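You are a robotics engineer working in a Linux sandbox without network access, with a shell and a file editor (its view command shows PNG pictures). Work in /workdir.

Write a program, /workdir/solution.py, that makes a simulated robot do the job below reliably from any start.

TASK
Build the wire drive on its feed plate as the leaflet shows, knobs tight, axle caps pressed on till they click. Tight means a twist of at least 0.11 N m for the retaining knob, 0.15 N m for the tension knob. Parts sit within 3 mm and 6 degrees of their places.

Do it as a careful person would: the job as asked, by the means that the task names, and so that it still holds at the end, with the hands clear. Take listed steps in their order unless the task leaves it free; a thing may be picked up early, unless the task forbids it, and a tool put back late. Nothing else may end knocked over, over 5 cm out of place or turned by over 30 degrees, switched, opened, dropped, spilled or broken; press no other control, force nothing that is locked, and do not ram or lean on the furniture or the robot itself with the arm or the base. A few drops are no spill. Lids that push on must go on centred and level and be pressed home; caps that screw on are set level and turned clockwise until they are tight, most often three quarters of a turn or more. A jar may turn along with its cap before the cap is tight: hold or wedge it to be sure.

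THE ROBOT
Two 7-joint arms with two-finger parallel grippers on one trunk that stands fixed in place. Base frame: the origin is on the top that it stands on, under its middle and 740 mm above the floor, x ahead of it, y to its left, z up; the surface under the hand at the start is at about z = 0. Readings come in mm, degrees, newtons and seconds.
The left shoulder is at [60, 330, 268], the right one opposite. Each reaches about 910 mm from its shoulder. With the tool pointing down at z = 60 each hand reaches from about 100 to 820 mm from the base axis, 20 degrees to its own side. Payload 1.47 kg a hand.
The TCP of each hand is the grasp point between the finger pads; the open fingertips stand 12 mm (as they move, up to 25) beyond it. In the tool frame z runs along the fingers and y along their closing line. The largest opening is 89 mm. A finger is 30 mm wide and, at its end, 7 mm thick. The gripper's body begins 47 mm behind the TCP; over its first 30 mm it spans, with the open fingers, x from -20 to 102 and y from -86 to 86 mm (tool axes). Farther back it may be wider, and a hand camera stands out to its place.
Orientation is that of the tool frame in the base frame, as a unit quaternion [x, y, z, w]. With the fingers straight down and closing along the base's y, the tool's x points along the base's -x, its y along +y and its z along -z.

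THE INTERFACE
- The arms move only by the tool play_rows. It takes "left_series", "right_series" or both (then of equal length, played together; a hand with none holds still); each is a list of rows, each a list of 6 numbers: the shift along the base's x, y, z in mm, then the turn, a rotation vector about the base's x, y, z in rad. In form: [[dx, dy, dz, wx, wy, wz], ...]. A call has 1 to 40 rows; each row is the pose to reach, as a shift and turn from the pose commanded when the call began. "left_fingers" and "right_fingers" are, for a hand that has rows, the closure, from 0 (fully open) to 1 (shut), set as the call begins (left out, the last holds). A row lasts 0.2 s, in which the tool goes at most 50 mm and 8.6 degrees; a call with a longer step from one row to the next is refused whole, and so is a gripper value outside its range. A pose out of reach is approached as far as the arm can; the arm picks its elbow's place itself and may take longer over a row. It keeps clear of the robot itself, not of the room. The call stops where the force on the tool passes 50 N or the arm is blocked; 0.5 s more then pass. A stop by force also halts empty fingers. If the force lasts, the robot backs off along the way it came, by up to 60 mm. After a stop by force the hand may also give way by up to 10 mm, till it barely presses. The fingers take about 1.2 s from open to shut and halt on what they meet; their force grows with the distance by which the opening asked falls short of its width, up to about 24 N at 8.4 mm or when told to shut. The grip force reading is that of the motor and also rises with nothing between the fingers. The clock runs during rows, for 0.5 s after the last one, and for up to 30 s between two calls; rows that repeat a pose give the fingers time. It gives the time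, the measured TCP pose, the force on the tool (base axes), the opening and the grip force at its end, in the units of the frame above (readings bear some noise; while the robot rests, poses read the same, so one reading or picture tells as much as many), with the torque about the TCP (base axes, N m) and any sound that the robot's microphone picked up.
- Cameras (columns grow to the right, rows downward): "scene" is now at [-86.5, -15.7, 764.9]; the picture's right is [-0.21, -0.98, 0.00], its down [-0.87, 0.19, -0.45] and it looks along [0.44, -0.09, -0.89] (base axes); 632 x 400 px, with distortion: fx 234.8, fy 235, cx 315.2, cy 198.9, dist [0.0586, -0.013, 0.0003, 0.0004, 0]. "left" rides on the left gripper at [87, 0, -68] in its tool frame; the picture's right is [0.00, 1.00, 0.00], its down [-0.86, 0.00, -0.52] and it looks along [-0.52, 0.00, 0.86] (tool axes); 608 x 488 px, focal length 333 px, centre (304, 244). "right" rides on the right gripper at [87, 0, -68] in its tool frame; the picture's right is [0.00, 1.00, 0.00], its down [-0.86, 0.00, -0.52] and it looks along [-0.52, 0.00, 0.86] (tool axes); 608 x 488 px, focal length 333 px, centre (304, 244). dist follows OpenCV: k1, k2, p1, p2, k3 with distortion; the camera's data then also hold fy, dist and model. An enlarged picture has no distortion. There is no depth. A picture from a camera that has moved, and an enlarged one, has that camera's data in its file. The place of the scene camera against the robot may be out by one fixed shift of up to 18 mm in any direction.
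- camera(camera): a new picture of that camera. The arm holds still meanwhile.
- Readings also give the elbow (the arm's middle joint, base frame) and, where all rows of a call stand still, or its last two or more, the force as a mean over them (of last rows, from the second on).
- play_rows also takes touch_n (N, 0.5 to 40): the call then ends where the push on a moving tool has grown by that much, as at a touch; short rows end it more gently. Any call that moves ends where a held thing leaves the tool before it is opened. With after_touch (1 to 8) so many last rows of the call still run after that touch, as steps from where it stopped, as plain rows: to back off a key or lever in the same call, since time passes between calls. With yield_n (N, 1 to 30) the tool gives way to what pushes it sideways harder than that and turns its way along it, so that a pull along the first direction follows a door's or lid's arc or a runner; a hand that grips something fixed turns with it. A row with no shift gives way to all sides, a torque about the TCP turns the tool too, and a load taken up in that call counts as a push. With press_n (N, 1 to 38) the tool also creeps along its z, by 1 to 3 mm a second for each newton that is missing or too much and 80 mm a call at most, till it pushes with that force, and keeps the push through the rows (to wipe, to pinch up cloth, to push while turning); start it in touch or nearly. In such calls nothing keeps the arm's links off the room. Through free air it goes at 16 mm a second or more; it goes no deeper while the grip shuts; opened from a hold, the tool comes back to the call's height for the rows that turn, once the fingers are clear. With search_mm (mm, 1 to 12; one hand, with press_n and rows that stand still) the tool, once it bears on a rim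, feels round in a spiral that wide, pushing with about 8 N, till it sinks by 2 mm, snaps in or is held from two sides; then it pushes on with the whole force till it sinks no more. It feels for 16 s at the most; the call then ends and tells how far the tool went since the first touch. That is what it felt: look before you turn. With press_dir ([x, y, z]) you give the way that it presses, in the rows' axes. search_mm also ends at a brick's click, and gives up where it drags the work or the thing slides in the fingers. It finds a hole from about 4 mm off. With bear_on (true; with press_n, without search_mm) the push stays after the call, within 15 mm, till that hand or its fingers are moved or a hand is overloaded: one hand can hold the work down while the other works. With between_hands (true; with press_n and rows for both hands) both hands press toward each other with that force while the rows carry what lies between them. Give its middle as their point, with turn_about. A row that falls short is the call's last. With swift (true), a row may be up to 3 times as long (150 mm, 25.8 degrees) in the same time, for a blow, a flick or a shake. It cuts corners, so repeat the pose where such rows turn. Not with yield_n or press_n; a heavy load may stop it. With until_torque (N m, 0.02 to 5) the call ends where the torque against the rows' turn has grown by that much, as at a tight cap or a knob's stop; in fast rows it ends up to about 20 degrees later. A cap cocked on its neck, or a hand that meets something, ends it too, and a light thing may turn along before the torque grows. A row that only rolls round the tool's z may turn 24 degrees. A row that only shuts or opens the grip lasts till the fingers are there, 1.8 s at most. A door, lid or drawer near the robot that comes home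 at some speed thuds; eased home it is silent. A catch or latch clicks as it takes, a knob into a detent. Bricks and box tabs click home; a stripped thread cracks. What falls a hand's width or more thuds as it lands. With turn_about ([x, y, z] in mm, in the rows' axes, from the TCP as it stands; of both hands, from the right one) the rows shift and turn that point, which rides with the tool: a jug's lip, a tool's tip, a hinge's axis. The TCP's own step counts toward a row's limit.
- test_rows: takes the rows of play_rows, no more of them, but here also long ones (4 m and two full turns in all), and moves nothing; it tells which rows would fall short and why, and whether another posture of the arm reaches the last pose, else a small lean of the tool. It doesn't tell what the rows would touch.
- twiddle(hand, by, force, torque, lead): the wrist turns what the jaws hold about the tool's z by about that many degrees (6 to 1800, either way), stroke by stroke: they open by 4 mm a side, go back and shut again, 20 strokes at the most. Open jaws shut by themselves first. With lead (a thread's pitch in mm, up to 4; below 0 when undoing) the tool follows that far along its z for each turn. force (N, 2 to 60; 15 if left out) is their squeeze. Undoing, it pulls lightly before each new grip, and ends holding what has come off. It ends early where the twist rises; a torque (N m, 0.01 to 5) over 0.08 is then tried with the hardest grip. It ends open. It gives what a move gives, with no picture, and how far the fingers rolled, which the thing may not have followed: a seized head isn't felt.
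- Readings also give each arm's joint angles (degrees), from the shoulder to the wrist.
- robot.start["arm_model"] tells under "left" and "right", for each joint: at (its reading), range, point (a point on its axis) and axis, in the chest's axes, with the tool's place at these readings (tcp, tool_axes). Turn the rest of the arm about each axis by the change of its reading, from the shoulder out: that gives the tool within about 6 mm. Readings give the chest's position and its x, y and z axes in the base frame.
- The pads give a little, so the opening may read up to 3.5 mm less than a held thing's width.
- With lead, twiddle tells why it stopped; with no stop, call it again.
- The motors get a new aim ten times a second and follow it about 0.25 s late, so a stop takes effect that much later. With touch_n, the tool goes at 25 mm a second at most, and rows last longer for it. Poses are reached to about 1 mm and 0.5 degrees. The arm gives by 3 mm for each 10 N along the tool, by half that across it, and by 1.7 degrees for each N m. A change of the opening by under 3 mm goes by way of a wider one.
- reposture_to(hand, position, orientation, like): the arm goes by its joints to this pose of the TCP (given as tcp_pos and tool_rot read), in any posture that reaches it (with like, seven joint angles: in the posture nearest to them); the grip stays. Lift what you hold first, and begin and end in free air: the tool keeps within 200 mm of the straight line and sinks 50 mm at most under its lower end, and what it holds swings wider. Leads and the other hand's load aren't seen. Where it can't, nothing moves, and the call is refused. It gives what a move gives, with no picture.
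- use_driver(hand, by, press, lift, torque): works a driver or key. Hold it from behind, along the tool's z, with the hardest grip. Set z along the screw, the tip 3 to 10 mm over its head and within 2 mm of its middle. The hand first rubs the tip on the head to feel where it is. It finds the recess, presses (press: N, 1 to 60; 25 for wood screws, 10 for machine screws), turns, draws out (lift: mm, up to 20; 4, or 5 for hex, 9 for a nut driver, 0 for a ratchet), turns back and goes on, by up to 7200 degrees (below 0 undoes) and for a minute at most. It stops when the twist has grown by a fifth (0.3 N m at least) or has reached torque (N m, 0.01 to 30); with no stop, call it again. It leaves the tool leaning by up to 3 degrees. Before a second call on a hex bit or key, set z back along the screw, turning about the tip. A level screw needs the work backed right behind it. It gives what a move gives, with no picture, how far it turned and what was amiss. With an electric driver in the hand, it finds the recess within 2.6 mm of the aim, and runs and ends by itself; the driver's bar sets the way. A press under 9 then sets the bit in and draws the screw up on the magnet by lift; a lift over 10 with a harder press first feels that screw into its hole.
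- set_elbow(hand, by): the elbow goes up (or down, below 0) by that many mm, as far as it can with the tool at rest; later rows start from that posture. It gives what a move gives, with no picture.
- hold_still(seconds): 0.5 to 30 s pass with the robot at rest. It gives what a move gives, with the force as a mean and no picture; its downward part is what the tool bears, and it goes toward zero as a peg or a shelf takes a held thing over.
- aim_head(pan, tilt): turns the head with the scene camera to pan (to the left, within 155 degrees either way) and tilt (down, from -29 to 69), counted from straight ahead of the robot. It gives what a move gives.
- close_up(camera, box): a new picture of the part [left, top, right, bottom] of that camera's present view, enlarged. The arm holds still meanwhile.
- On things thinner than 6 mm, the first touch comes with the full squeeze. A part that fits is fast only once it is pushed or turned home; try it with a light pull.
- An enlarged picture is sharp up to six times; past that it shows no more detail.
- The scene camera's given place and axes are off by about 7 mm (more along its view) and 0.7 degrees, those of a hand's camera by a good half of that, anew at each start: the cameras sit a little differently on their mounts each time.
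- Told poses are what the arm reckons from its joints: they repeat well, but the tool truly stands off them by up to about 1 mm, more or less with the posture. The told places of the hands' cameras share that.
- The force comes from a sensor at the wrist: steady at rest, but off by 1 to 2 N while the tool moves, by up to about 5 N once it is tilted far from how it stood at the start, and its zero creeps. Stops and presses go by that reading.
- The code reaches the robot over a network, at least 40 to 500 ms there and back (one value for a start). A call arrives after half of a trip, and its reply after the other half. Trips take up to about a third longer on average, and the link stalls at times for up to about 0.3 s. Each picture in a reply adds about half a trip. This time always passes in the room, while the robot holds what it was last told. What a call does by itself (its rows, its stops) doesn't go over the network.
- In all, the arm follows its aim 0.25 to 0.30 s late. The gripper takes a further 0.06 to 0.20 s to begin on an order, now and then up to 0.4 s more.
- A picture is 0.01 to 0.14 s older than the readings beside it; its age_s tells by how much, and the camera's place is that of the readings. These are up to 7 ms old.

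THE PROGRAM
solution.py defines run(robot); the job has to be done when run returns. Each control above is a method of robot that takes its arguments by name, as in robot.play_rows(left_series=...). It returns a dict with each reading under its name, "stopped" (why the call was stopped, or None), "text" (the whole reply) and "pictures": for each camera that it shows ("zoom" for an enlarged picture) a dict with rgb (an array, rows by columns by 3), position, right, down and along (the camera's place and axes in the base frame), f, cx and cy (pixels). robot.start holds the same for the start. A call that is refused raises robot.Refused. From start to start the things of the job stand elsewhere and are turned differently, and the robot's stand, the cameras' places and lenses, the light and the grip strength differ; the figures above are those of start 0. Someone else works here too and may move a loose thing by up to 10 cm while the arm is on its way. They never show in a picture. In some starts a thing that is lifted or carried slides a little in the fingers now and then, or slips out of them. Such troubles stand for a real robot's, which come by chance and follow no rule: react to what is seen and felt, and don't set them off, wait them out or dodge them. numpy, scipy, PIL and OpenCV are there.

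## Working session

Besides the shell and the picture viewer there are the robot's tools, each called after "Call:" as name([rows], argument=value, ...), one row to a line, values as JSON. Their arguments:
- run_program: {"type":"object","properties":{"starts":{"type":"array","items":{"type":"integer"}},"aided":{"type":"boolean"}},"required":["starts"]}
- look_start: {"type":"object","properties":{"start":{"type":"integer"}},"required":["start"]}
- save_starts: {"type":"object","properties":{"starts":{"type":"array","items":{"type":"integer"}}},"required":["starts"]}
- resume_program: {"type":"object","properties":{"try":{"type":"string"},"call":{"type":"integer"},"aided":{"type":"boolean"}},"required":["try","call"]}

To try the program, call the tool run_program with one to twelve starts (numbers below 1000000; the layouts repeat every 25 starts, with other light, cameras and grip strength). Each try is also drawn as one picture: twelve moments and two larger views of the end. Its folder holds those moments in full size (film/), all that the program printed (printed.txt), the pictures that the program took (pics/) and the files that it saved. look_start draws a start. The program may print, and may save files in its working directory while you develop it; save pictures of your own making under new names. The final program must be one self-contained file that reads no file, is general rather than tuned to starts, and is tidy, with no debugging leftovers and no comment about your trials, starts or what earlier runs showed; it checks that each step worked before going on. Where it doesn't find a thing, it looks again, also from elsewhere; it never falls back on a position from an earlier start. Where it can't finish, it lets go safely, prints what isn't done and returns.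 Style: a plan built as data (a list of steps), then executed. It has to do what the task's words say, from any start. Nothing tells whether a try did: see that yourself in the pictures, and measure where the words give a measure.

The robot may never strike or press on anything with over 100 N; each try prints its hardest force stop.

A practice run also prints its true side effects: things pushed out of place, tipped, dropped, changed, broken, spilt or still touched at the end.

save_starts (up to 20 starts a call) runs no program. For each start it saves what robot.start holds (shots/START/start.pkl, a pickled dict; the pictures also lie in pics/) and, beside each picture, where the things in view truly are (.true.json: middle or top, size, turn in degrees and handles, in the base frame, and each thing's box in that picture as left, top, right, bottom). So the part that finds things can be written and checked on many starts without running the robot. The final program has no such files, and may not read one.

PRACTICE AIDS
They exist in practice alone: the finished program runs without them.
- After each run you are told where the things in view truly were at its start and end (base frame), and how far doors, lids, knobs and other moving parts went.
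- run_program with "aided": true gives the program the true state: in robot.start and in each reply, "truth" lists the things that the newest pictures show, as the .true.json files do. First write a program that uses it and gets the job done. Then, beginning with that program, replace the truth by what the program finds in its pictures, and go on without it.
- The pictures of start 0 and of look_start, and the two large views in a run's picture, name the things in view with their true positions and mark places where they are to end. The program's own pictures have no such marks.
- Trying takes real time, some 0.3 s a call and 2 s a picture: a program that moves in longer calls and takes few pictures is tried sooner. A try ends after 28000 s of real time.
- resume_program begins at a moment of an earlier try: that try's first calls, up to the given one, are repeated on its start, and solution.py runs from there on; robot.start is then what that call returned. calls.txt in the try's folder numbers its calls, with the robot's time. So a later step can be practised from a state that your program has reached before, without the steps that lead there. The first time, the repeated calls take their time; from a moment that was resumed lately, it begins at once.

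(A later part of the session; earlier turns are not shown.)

View /workdir/runs/046_start21/film.png

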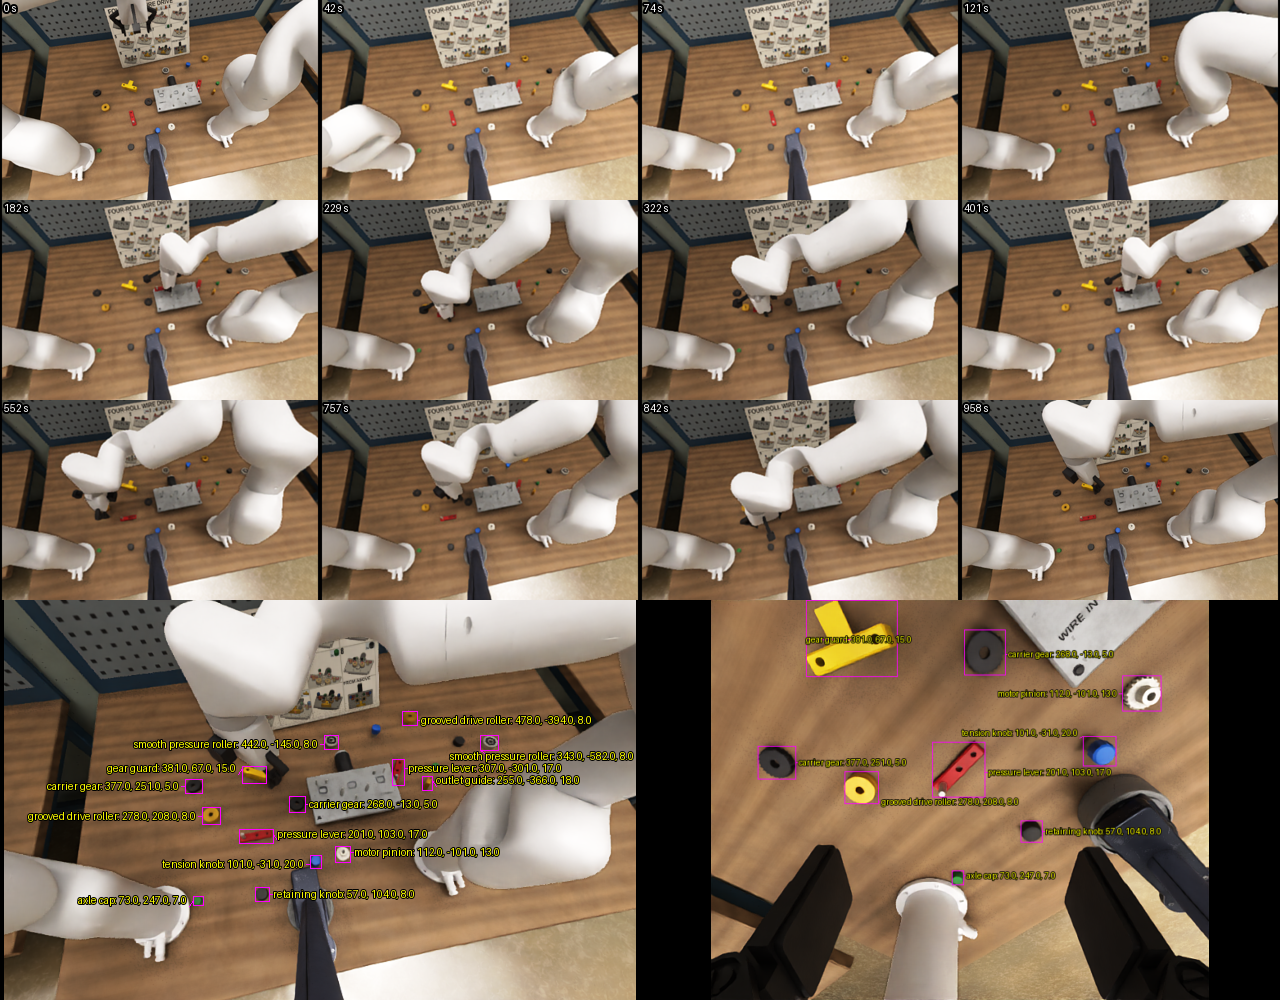

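```bash
cd /workdir && wc -l src/*.py
```

```text
   101 src/00_head.py
   103 src/05_solids.py
   206 src/10_vision.py
   110 src/20_parts.py
   256 src/30_find.py
   139 src/35_fallen.py
   328 src/40_arm.py
   134 src/45_grips.py
    39 src/50_plan.py
   653 src/60_job.py
  2069 total
```

```bash
cd /workdir && cat src/60_job.py
```

```text
# ---------------------------------------------------------------- the job

CARRY_HEIGHT = 118.0       # of the underside of a part in the hand
SURVEYS = ([(bearing, 420, 310, 180, 0, 22) for bearing in (65, 22, -20, -58)],
           [(bearing, 330, 330, 180, 0, 15) for bearing in (40, 0, -40, -65)])
CALIBRATION_STOPS = ((55, 70), (140, -15), (220, 70), (305, -15), (260, 40), (180, 10), (100, 40), (70, 0))
ATTEMPTS = 8
TWISTING_HEIGHT = 38.0     # of the fingertips over the plate, where they sweep clear of the guides
THREAD_PITCH = 1.0
SEATING_TOLERANCE = 1.8
CAP_ENGAGED = 4.0          # a cap that is no higher than this over its seat has its axle in it
TORQUE_MARGIN = 1.7
ORDINARY_COST = 3.0        # of a pick and a seating with room to spare
WORST_PICK = 9.0
CARRIED_SLIDES = (0, 2, 4, -2, 6, 8)       # of a part along the fingers, under its weight
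PUSHED_SLIDES = (0, -2, 2, -4, 4, -6)      # and as it is pushed home


@dataclass(eq=False)
class Load:
    """A part in a hand."""
    arm: Arm
    part: Part
    grip: Grip
    held: np.ndarray       # its pose in the tool's frame

    @property
    def pose(self):
        return self.arm.pose @ self.held

    @property
    def gripped(self):
        return -4.5 < self.arm.opening - self.grip.width < 2.5

    def tool_for(self, pose):
        return pose @ np.linalg.inv(self.held)

    def check(self):
        if not self.gripped:
            raise Setback(f"the {self.part.kind.name} has slipped out")

    def track(self, view, slides):
        """Finds in the picture which of these slides along the fingers the part has made."""
        kind, fits, in_view = self.part.kind, [], []
        self.check()
        for slide in slides:
            start = view.tool @ frame((0, 0, slide)) @ self.held
            solids = placed(kind.solids, start)
            pose, share = measure(view, kind.edges, start, (0.2, 0.2, 2, 0.7, 0.7, 1 if kind.period else 0), solids)
            in_view.append(view.sees(apply(start, kind.edges[:, 0]), solids).sum())
            fits.append((share * min(1.0, in_view[-1] / max(in_view[0], 1)) - abs(slide) / 100, pose))
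            if fits[-1][0] > 0.85:
                break
        share, pose = max(fits, key=lambda fit: fit[0])
        log('   TRACK', kind.name, (np.linalg.inv(view.tool) @ pose - self.held)[:3, 3], round(share, 2))
        if share > 0.5:
            self.held = np.linalg.inv(view.tool) @ pose


class Job:
    def __init__(self, robot):
        readings = dict(robot.start)
        self.robot = robot
        self.arms = [Arm(robot, side, readings) for side in SHOULDERS]
        self.bench = Bench()
        self.plate = self.leaflet = None
        self.loose = []         # the parts on the bench
        self.done = []          # the steps
        self.upset = set()      # the kinds of which a part may have fallen over
        self.mistake = None     # a fallen part as it was wrongly thought to lie
        self.load = None
        self.active = self.arms[0]

    # -------- what stands where

    def leaflet_solids(self):
        return placed(LEAFLET_SOLIDS, self.leaflet) if self.leaflet is not None else []

    def tall_solids(self, arm):
        return KEEP_OUT + self.leaflet_solids() + [other.shoulder_solid() for other in self.arms if other is not arm]

    def assembly(self):
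        """The plate with the parts on it, in its own frame."""
        return PLATE_SOLIDS + [solid for step in self.done for solid in placed(step.kind.solids, step.seat)]

    def fixed_solids(self):
        return ROBOT_SOLIDS + self.leaflet_solids() + placed(self.assembly(), self.plate)

    def solids(self, but=None):
        return self.fixed_solids() + [solid for part in self.loose if part is not but for solid in part.solids]

    def in_region(self, place):
        if self.leaflet is not None:
            across, behind, _ = apply(np.linalg.inv(self.leaflet), place)
            if abs(across) < LEAFLET_HALF_WIDTH and behind > 0:
                return False
        return abs(apply(np.linalg.inv(self.plate), place)[0]) < 580 and -60 < place[0] < 760

    def take_stock(self, views):
        """Strikes off the loose parts that these views show to be gone, and adds those that were missing."""
        for part in [part for part in self.loose if part.upright]:
            ratings = [rating for view in views if (rating := rate(view, part, self.solids(part), 3.0))]
            if ratings and max(rating.score for rating in ratings) < 0.3:
                self.loose.remove(part)
        for part in find_parts(views, self.fixed_solids(), self.in_region):
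            rivals = [other for other in self.loose if overlap(part, other)]
            likelier = all(other.kind is not part.kind and other.score < part.score for other in rivals)
            if likelier and self.missing(part.kind) > 0:
                self.loose = [other for other in self.loose if other not in rivals] + [part]
        for part in self.loose:
            orient(part, views, self.solids(part))

    # -------- getting about

    def make_way(self, arm):
        for other in self.arms:
            if other is not arm and not other.parked:
                self.swing(other, other.unpolar(PARK))
                if other.twisted:
                    other.relax()

    def travel(self, arm, goal, opening=None):
        """Takes the hand to a pose in the air above the work, with the other hand out of its way."""
        self.make_way(arm)
        self.active = arm
        self.swing(arm, goal, opening)

    def swing(self, arm, goal, opening=None):
        if arm.pose[2, 3] < TRAVEL_HEIGHT - 5 or arm.flipped:
            arm.rise(hovering(arm.pose))
        for path, gap in arm.routes(arm.pose, goal, self.tall_solids(arm), max(arm.opening, opening or 0)):
            if gap > 45 or arm.reaches(path):
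                return arm.follow(path, opening)
        raise OutOfReach(f"the {arm.side} hand has no clear way")

    def can_visit(self, arm, pose, above):
        """Whether the hand, as wide as it is now, can get to `above` and go down from there to this pose."""
        descent = straight(above, raised(pose, -2), 13)
        for path, _ in arm.routes(hovering(arm.pose), above, self.tall_solids(arm), arm.opening):
            return arm.reaches(thinned(path, MAX_ROWS - len(descent)) + descent)
        return False

    # -------- looking round

    def views_from(self, arm, poses, detail=None):
        """A picture from each of the poses that the arm gets to, enlarged round the points of a detail."""
        for pose in poses:
            try:
                self.travel(arm, pose, FULL_OPENING)
            except OutOfReach:
                continue
            yield arm.look() if detail is None else arm.look_at(detail, 0)

    def survey(self):
        views = []
        for arm in self.arms:
            self.swing(arm, arm.unpolar(PARK), FULL_OPENING)
        for stops in SURVEYS:
            for arm in self.arms:
                views += self.views_from(arm, [arm.unpolar(stop) for stop in stops])
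            self.plate = find_plate(views)
            if self.plate is not None:
                break
        else:
            raise Impasse("the feed plate was not found")
        for view in views:
            self.bench.add(view)
        self.leaflet = self.bench.find_leaflet(self.plate)
        for arm in sorted(self.arms, key=lambda arm: -np.linalg.norm(arm.shoulder - self.plate[:2, 3])):
            views += self.calibrate(arm)
        if not self.working_arms():
            raise Impasse("no camera could be set on the plate")
        self.take_stock([view for view in views if any(view.camera is arm.camera for arm in self.working_arms())])
        for kind in KINDS:
            self.search(kind, kind.count, (1,))

    def calibrate(self, arm):
        """Learns the camera's mount and the plate's place from views all round the plate, and gives these views."""
        views = []
        for view in self.views_from(arm, [arm.over(self.plate[:3, 3], 115, *stop) for stop in CALIBRATION_STOPS]):
            views.append(view)
            if len(views) >= 4 and (result := calibrate(views, self.plate)):
                arm.camera.mount, arm.plate = result
                self.plate = arm.plate
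                break
        return views

    def working_arms(self):
        return [arm for arm in self.arms if arm.plate is not None]

    def lookouts(self, arm, place):
        """Poses from which this arm's camera sees the bench round this place."""
        bearing, radius = arm.polar(frame(place) @ DOWN)[:2]
        for roll in sorted((60, 180, 300), key=lambda roll: abs(roll - arm.polar(arm.pose)[3])):
            pose = arm.within_reach(arm.unpolar((bearing, radius, 230, roll, 0, 15)))
            for length in (0, 70, 140):
                if arm.gap([arm.backed(pose, length)], self.tall_solids(arm), FULL_OPENING) > 15:
                    if np.linalg.norm(arm.backed(pose, length)[:2, 3] - place[:2]) < 170:
                        yield arm.backed(pose, length)
                    break

    def handiest_arms(self, place):
        return sorted(self.working_arms(), key=lambda arm: arm.parked * 200 + np.linalg.norm(arm.shoulder - place[:2]))

    def parts(self, kind):
        return [part for part in self.loose if part.kind.whole is kind]

    def missing(self, kind):
        return kind.count - len(self.parts(kind)) - sum(step.kind is kind for step in self.done)

    def close_views(self, place):
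        """Enlarged views of this place on the bench from different sides."""
        for rolls, arm in itertools.product(((60, 180, 300), (240, 120)), self.handiest_arms(place)):
            poses = [pose for pose in (arm.over(place, 150, roll, 60) for roll in rolls)
                     if arm.gap([pose], self.tall_solids(arm), FULL_OPENING) > 10
                     and np.linalg.norm(pose[:2, 3] - 60 * pose[:2, 0] - place[:2]) < 50]
            views = self.views_from(arm, poses, place + ring(60, 10))
            yield from (view for view in views if view.sees(place + ring(15, 10), self.fixed_solids()).mean() > 0.5)

    def examine(self, kind, place, guess=None):
        """Finds out how the part near this place lies. A guess that it is upright stands unless it is disproved."""
        self.loose = [part for part in self.loose if part is not guess]
        views = list(itertools.islice(self.close_views(place * (1, 1, 0)), 3))
        part = identify(views, kind, place, self.solids(), self.mistake) if views else None
        if guess and guess.upright and guess.score and (not part or part.upright):
            part = guess
        if part:
            orient(part, views, self.solids())
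            self.loose.append(part)
        return part

    def look_round(self, kind, place, tries):
        """Looks at the bench round this place from several sides, until the parts of this kind are accounted for."""
        thorough = tries > 1 or kind in self.upset
        for arm in self.handiest_arms(place):
            for view in self.views_from(arm, self.lookouts(arm, place)):
                known = list(self.loose)
                self.bench.add(view)
                self.take_stock([view])
                for part in [part for part in self.loose if part not in known and part.kind in self.upset]:
                    self.examine(part.kind, part.middle, part)
                for spot in Outline(view, kind, self.solids()).blobs() if thorough else ():
                    if self.missing(kind) > 0 and self.in_region(spot) and identify([view], kind, spot, self.solids()):
                        self.examine(kind, spot)
                tries -= 1
                if not tries or (self.missing(kind) <= 0 and all(part.oriented for part in self.parts(kind))):
                    return

    def search(self, kind, count, rounds):
        """Searches the bench until so many loose parts of this kind are known; each round takes its number of looks."""
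        places = apply(self.plate, [(x, 0, -PLATE_HEIGHT) for x in (0, 220, -220, 440, -440)])
        for tries, place, x in itertools.product(rounds, places, (170, 470)):
            if len(self.parts(kind)) < count:
                self.look_round(kind, np.array([x, place[1], 0]), tries)

    def stock(self, kind):
        """The loose parts of this kind, with a new look where there is none or it is unclear how one points."""
        for part in self.parts(kind):
            if not part.oriented:
                self.look_round(kind, part.place, 5)
        self.search(kind, 1, (1, 3))
        if not self.parts(kind):
            raise Impasse(f"no {kind.name} was found")
        return self.parts(kind)

    # -------- choosing a hold

    def choose(self, parts, grips, seat_options=None):
        """The arm, part, grip and the tool's poses at the bench and at the seat that leave the most room. Or None."""
        worst = WORST_PICK if seat_options else np.inf
        seat_options = functools.cache(seat_options or (lambda grip: None))
        pick_options = functools.cache(
            lambda part, grip: holds(part.kind, part.pose, grip, grip.opening, self.solids(part) + KEEP_OUT, 1.5))
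        for _ in range(15):
            least, best = np.inf, None
            for grip in sorted(grips, key=lambda grip: grip.cost):
                if grip.cost + ORDINARY_COST > least:
                    break
                for part, arm in itertools.product(parts if seat_options(grip) != [] else [], self.working_arms()):
                    options = [arm.easiest(poses) for poses in (pick_options(part, grip), seat_options(grip))
                               if poses is not None]
                    cost = grip.cost + sum(cost for cost, _ in options) + 1.2 * arm.parked
                    if cost < least and options[0][0] < worst:
                        least, best = cost, (arm, part, grip, *(pose for _, pose in options))
            if best is None:
                return None
            arm, part, grip, *poses = best
            self.make_way(arm)
            if arm.twisted:
                arm.relax()
            arm.set_fingers(grip.opening)
            log('   choice', arm.side, 'cost %.1f grip %.1f' % (least, grip.cost), *map(pose_text, poses))
            refused = next((pose for pose in poses if not self.can_visit(arm, pose, hovering(pose))), None)
            if refused is None:
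                return best
            arm.refused.append(refused)
        return None

    # -------- picking up and putting down

    def locate(self, view, part, doubt, radius, least):
        """Brings the pose of a loose part up to date; that of a fallen one is only checked."""
        kind, solids = part.kind, self.solids(part)
        if not part.upright:
            fit, share = fit_outline([Outline(view, kind.whole, solids)], kind, part.pose, 2, 0.5)
            log('   CHECK', (fit.middle - part.middle)[:2], round(wrap(yaw_of(fit.pose) - yaw_of(part.pose)), 1), round(share, 2))
< truncated lines 309-348 >
...bench; one that stands under the plate's rim is drawn out first."""
        arm, around = load.arm, self.solids() + [UNDER_PLATE.at(self.plate)]
        skin = np.vstack([solid.skin(4.0) for solid in placed(load.part.kind.solids, load.pose)])
        if distance(around[-1:], skin).min() < 3:
            shifts = [flat(0, 0, 1.5, angle) @ (length, 0, 0, 1)
                      for length in (5, 9, 14, 20) for angle in range(0, 360, 20)]
            poses = [frame(shift[:3]) @ arm.pose for shift in shifts]
            gaps = np.array([min(distance(around, skin + shift[:3]).min(), 5) for shift in shifts])
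            costs = np.minimum(crowding(poses, arm.opening, self.solids() + KEEP_OUT, 0.5), 20) - 4 * gaps
            arm.move(poses[np.argmin(costs + np.linalg.norm(shifts, axis=1) / 10)], step=5)
        arm.rise(drawn_back(arm.pose, CARRY_HEIGHT))

    def free_places(self):
        """Places on the bare bench, each with a cost for being near other things."""
        places = np.array([(x, y, 0.0) for x in range(200, 500, 20) for y in range(-500, 501, 20)])
        around = places[:, None] + ring(45, 0)
        room = distance(self.solids() + KEEP_OUT + [UNDER_PLATE.at(self.plate)], places + (0, 0, 5), 150.0)
        usable = (self.bench.bare(around).mean(1) > 0.7) & (room > 55)
        far = np.linalg.norm(places - self.plate[:3, 3], axis=1)
        return sorted(zip((150 / room + far / 300)[usable], places[usable]), key=lambda pair: pair[0])

    def resting_poses(self, load):
        """Tool poses, with their costs, that set the held part on a free place where a fallen one can be turned."""
        kind, solids = load.part.kind, self.solids()
        bulky = self.leaflet_solids() + placed(self.assembly(), self.plate)
        next_grips = [] if load.part.upright else turning_grips(kind)[:1]
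        for cost, place in self.free_places()[:60]:
            rests = [flat(*place, yaw) for yaw in range(0, 360, 30)]
            tools = [load.tool_for(rest) for rest in rests]
            costs = cost + crowding(tools, load.grip.width + 2 * WIDE_GAP, solids, 4.0)
            costs += [sum(load.arm.strain(rest @ grip.tool) for grip in next_grips) for rest in rests]
            wrists = spread_over(tools, np.array([[0, 0, -WRIST_LENGTH]]))[:, 0]
            yield from itertools.compress(zip(costs, tools), distance(bulky, wrists, 2 * WRIST_ROOM) > WRIST_ROOM)

    def put_down(self):
        """Sets the held part on a free place on the bench."""
        load, arm, part = self.load, self.load.arm, self.load.part
        options = list(self.resting_poses(load))
        for _ in range(12):
            cost, tool = arm.easiest(options)
            if not np.isfinite(cost):
                break
            if self.can_visit(arm, tool, raised(tool, CARRY_HEIGHT)):
                with arm.bound_for(tool):
                    self.travel(arm, raised(tool, CARRY_HEIGHT))
                    arm.move(raised(tool, 50), step=25)
                load.check()
                self.set_down()
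                if part.kind.whole in self.upset and not self.examine(part.kind.whole, part.middle, part):
                    raise Setback(f"the {part.kind.name} is not seen where it was put down")
                return
            arm.refused.append(tool)
        arm.refused.clear()
        raise Setback(f"there is no place to put the {part.kind.name} down")

    def set_down(self):
        """Lowers the held part until it stands, and leaves it there."""
        load, arm = self.load, self.load.arm
        arm.feel(raised(arm.pose, -load.pose[2, 3] - 8), 4)
        load.part.pose = flat(*load.pose[:2, 3], 0, yaw_of(load.pose))
        self.loose.append(load.part)
        self.let_go(WIDE_GAP)
        self.withdraw(arm)

    def let_go(self, gap):
        self.load.arm.set_fingers(self.load.grip.width + 2 * gap)
        self.load = None

    @staticmethod
    def withdraw(arm):
        arm.rise(hovering(arm.pose, TRAVEL_HEIGHT + 10))

    def make_room(self, parts):
        """Shifts one of these parts to a free place, or else a neighbour that is in the fingers' way."""
        def apart(other):
            return distance([solid for part in parts for solid in part.solids], other.place[None], 100.0)[0]

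        neighbours = sorted((other for other in self.loose if other not in parts and apart(other) < 70), key=apart)
        for group in [parts] + [[other] for other in neighbours]:
            if choice := self.choose(group, shifting_grips(group[0].kind)):
                self.pick(*choice)
                return self.put_down()
        for arm in self.arms:
            arm.refused.clear()
        raise Setback(f"there is no way to hold the {parts[0].kind.name}")

    def stand_up(self, part):
        """Turns a fallen part into its next lie, or first shifts it to where that can be done."""
        self.upset.add(part.kind.whole)
        if not (choice := self.choose([part], turning_grips(part.kind))):
            return self.make_room([part])
        self.pick(*choice)
        part.kind, part.score = part.kind.next, 0.0
        self.load.held = np.linalg.inv(self.load.grip.turned)
        self.put_down()

    def fetch(self, step):
        """Picks up a part in a hold that suits its seat, first righting or shifting it if need be. Gives that seat."""
        kind, solids = step.kind, self.fixed_solids()

        def seat_options(grip):
            return holds(kind, self.plate @ step.seat, grip, grip.width + 2 * RELEASE_GAP, solids, 0.6)

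        firm = [grip for grip in GRIPS[kind] if grip.firm]
        for _ in range(8):
            parts = self.stock(kind)
            standing = [part for part in parts if part.upright]
            if not standing:
                self.stand_up(parts[0])
            elif choice := self.choose([part for part in standing if part.oriented], firm, seat_options):
                arm, part, grip, at_bench, at_seat = choice
                self.pick(arm, part, grip, at_bench)
                return np.linalg.inv(self.plate) @ at_seat @ np.linalg.inv(grip.tool)
            else:
                self.make_room(standing)
        raise Setback(f"there is no good hold on the {kind.name}")

    # -------- fitting

    def sight(self, step, seat):
        """From one picture above the seat: where the seat is, and how the part lies in the hand."""
        load, arm, kind = self.load, self.load.arm, step.kind
        plate, part = arm.plate, load.pose
        mouth = apply(plate @ step.seat, circle(30, step.entry - step.seat[2, 3])[:, 0])
        view = arm.look_at(np.vstack([apply(part, kind.edges[:, 0]), mouth]), 5)
        solids = placed(self.assembly(), plate) + placed(kind.solids, part)
        plate, _ = measure(view, PLATE_EDGES, plate, (0.8, 0.8, 0.3, 0, 0, 0.1), solids, 2)
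        nominal = seen = plate @ seat
        if step.on_axle:
            axle = at_height(seen, plate[2, 3] + step.entry)
            axle, share = measure(view, circle(3.7, 0), axle, (1, 1, 0, 0, 0, 0), solids, 3)
            seen = at_height(axle, seen[2, 3]) if share > 0.5 else seen
        load.track(view, CARRIED_SLIDES)
        return nominal, seen

    def push(self, step, rest):
        """Pushes the held part down lightly, and tells whether it has come to rest at this height."""
        load, arm = self.load, self.load.arm
        arm.feel(raised(arm.pose, rest - load.pose[2, 3] - 2), 8, step=3)
        load.track(arm.look_at(apply(load.pose, step.kind.edges[:, 0]), 8), PUSHED_SLIDES)
        short = load.pose[2, 3] - rest
        log('   SHORT', step.name, round(short, 1), arm.sounds)
        return (arm.clicked or short < CAP_ENGAGED) if step.click else short < SEATING_TOLERANCE

    def lower(self, step, seen, search):
        """Brings the held part down on its pin or into its socket, and tells whether it went there."""
        arm, lead = self.load.arm, step.entry - step.seat[2, 3] - step.thread
        goal = raised(self.load.tool_for(seen), step.thread)
        arm.move(raised(goal, lead + 12), step=12)
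        for height in (4.5, 3.5, 2.5):
            arm.move(raised(goal, lead + height), step=3)
            if np.linalg.norm((arm.pose - goal)[:2, 3]) < 0.5:
                break
        arm.sounds = []
        if self.push(step, seen[2, 3] + step.thread):
            return True
        if search:
            arm.search()
        return search and self.push(step, seen[2, 3] + step.thread)

    def insert(self, step, seat):
        """Seats the held part, and gives the seat as it was seen. A cap may still want a press."""
        load, arm = self.load, self.load.arm
        for attempt in range(3):
            self.travel(arm, load.tool_for(at_height(arm.plate @ seat, CARRY_HEIGHT)))
            nominal, seen = self.sight(step, seat)
            if self.lower(step, seen, search=attempt > 0):
                if step.on_axle:
                    arm.settle(frame((nominal - seen)[:3, 3] * (1, 1, 0)) @ arm.pose)
                return nominal
            arm.move(raised(arm.pose, CARRY_HEIGHT - load.pose[2, 3]), step=12)
        raise Setback(f"the {step.kind.name} does not go home")

    @staticmethod
    def press_home(step, seat, arm):
        """Presses on a cap with the shut fingers, harder each time, until it clicks or proves to be down."""
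        top = flat(*seat[:2, 3], seat[2, 3] + step.kind.height + fingertip(0), yaw_of(arm.pose)) @ DOWN
        arm.move(at_height(arm.pose, top[2, 3] + 12), step=20)
        arm.move(raised(top, 12), 0)
        arm.set_fingers(0)
        for force in (12, 24):
            arm.feel(raised(arm.pose, -24), force, step=2)
            height = arm.pose[2, 3] - top[2, 3]
            log('   PRESSED', round(height, 1), arm.sounds)
            arm.move(at_height(arm.pose, top[2, 3] + 12))
            if arm.clicked:
                return
        if height > 1:
            raise Impasse(f"the {step.kind.name} does not click")

    def tighten(self, step, seat, arm, width, turns):
        """Runs the knob down by so many turns in a light grip, then twists it until it is tight."""
        place = (*seat[:2, 3], PLATE_HEIGHT + TWISTING_HEIGHT + fingertip(width))
        arm.move(flat(*place, yaw_of(arm.pose)) @ DOWN)
        left = 360.0 * turns
        for _ in range(12):
            if left > 20:
                arm.stroke(place, -1, width + 6)
                left -= arm.stroke(place, 1, width - 3, left)
        for _ in range(5):
            arm.move(flat(*place, yaw_of(arm.pose)) @ DOWN, width + 6)
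            reply = arm.call("twiddle", hand=arm.side, by=720, torque=TORQUE_MARGIN * step.torque, lead=THREAD_PITCH)
            if "rose to the torque" in (reply["stopped"] or "") and self.is_seated(step, seat, arm):
                return
        raise Setback(f"the {step.kind.name} does not get tight")

    def is_seated(self, step, seat, arm):
        """Whether the camera, from where it is, shows the part on its seat."""
        kind = step.kind
        view = arm.look_at(apply(seat, kind.edges[:, 0]), 8)
        pose, share = measure(view, kind.edges, seat, lying_flat(kind, 1), placed(self.assembly(), arm.plate)
                              + placed(kind.solids, seat), 3, (-3, 0, 3) if kind.period else (0,))
        log('   SEATED', step.name, (pose - seat)[:2, 3], round(wrap(yaw_of(pose) - yaw_of(seat)), 1), round(share, 2))
        return (share > 0.55 and np.linalg.norm((pose - seat)[:2, 3]) < (3.2 if step.on_axle else 2.2)
                and abs(wrap(yaw_of(pose) - yaw_of(seat))) < 5)

    def confirm(self, step, seat, arm):
        for angle in (0, 60, 120):
            roll = arm.polar(arm.pose)[3]
            if angle:
                self.swing(arm, arm.pose @ turn("z", angle * arm.sign * np.sign(roll - 180)))
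            if self.is_seated(step, seat, arm):
                return
        raise Setback(f"the {step.kind.name} is not seen on its seat")

    def fit(self, step):
        seat = self.fetch(step)
        arm, width = self.load.arm, self.load.grip.width
        with arm.bound_for(self.load.tool_for(self.plate @ seat)):
            seat = self.insert(step, seat)
        self.let_go(RELEASE_GAP)
        if step.torque:
            self.tighten(step, seat, arm, width, step.thread / THREAD_PITCH - 0.8)
        if step.click and not arm.clicked:
            self.press_home(step, seat, arm)
            arm.set_fingers(width + 2 * WIDE_GAP)
        self.withdraw(arm)
        if not step.torque:
            self.confirm(step, seat, arm)
        self.done.append(step)
        if arm.twisted:
            arm.relax()

    # -------- setbacks

    def empty_hand(self):
        """Leaves the working hand empty and in the air."""
        arm = self.active
        if self.load and self.load.gripped:
            arm.rise(raised(arm.pose, max(0.0, CARRY_HEIGHT - self.load.pose[2, 3])))
            return self.put_down()
        self.load = None
        arm.set_fingers(min(arm.opening + 2 * RELEASE_GAP, FULL_OPENING))
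        self.withdraw(arm)

    def recover(self, step, setback):
        """Empties the hand, and looks for the part that was being handled."""
        kind, place = step.kind, self.active.pose[:3, 3] * (1, 1, 0)
        if isinstance(setback, Missing):
            self.loose.remove(setback.part)
            self.mistake = None if setback.part.upright else setback.part
            kind, place = setback.part.kind.whole, setback.part.place
        elif self.load:
            kind, place = self.load.part.kind.whole, self.load.part.place
        self.upset.add(kind)
        self.empty_hand()
        if self.missing(kind) > 0 or isinstance(setback, Obstructed) and not isinstance(setback, OutOfReach):
            self.look_round(kind, place, 5)

    def carry_out(self, step):
        setback = None
        for arm in self.arms:
            arm.refused.clear()
        for _ in range(ATTEMPTS):
            try:
                if setback:
                    self.recover(step, setback)
                self.fit(step)
            except Setback as error:
                setback = error
                print(f"{step.name}: {setback}")
            if step in self.done:
                return
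        raise Impasse(f"{step.name} failed {ATTEMPTS} times")

    def stand_clear(self):
        for release in (self.empty_hand, self.set_down):
            if self.load:
                with contextlib.suppress(Setback):
                    release()
        for arm in self.arms:
            with contextlib.suppress(Setback):
                arm.move(at_height(arm.pose, max(arm.pose[2, 3], RELAXING_HEIGHT)))


def run(robot):
    job = Job(robot)
    try:
        job.survey()
        for step in PLAN:
            job.carry_out(step)
    except (Setback, Impasse, robot.Refused) as error:
        print(f"Stopping: {error}")
    job.stand_clear()
    undone = [step.name for step in PLAN if step not in job.done]
    print("Not done: " + "; ".join(undone) if undone else "The wire drive is built.")
```

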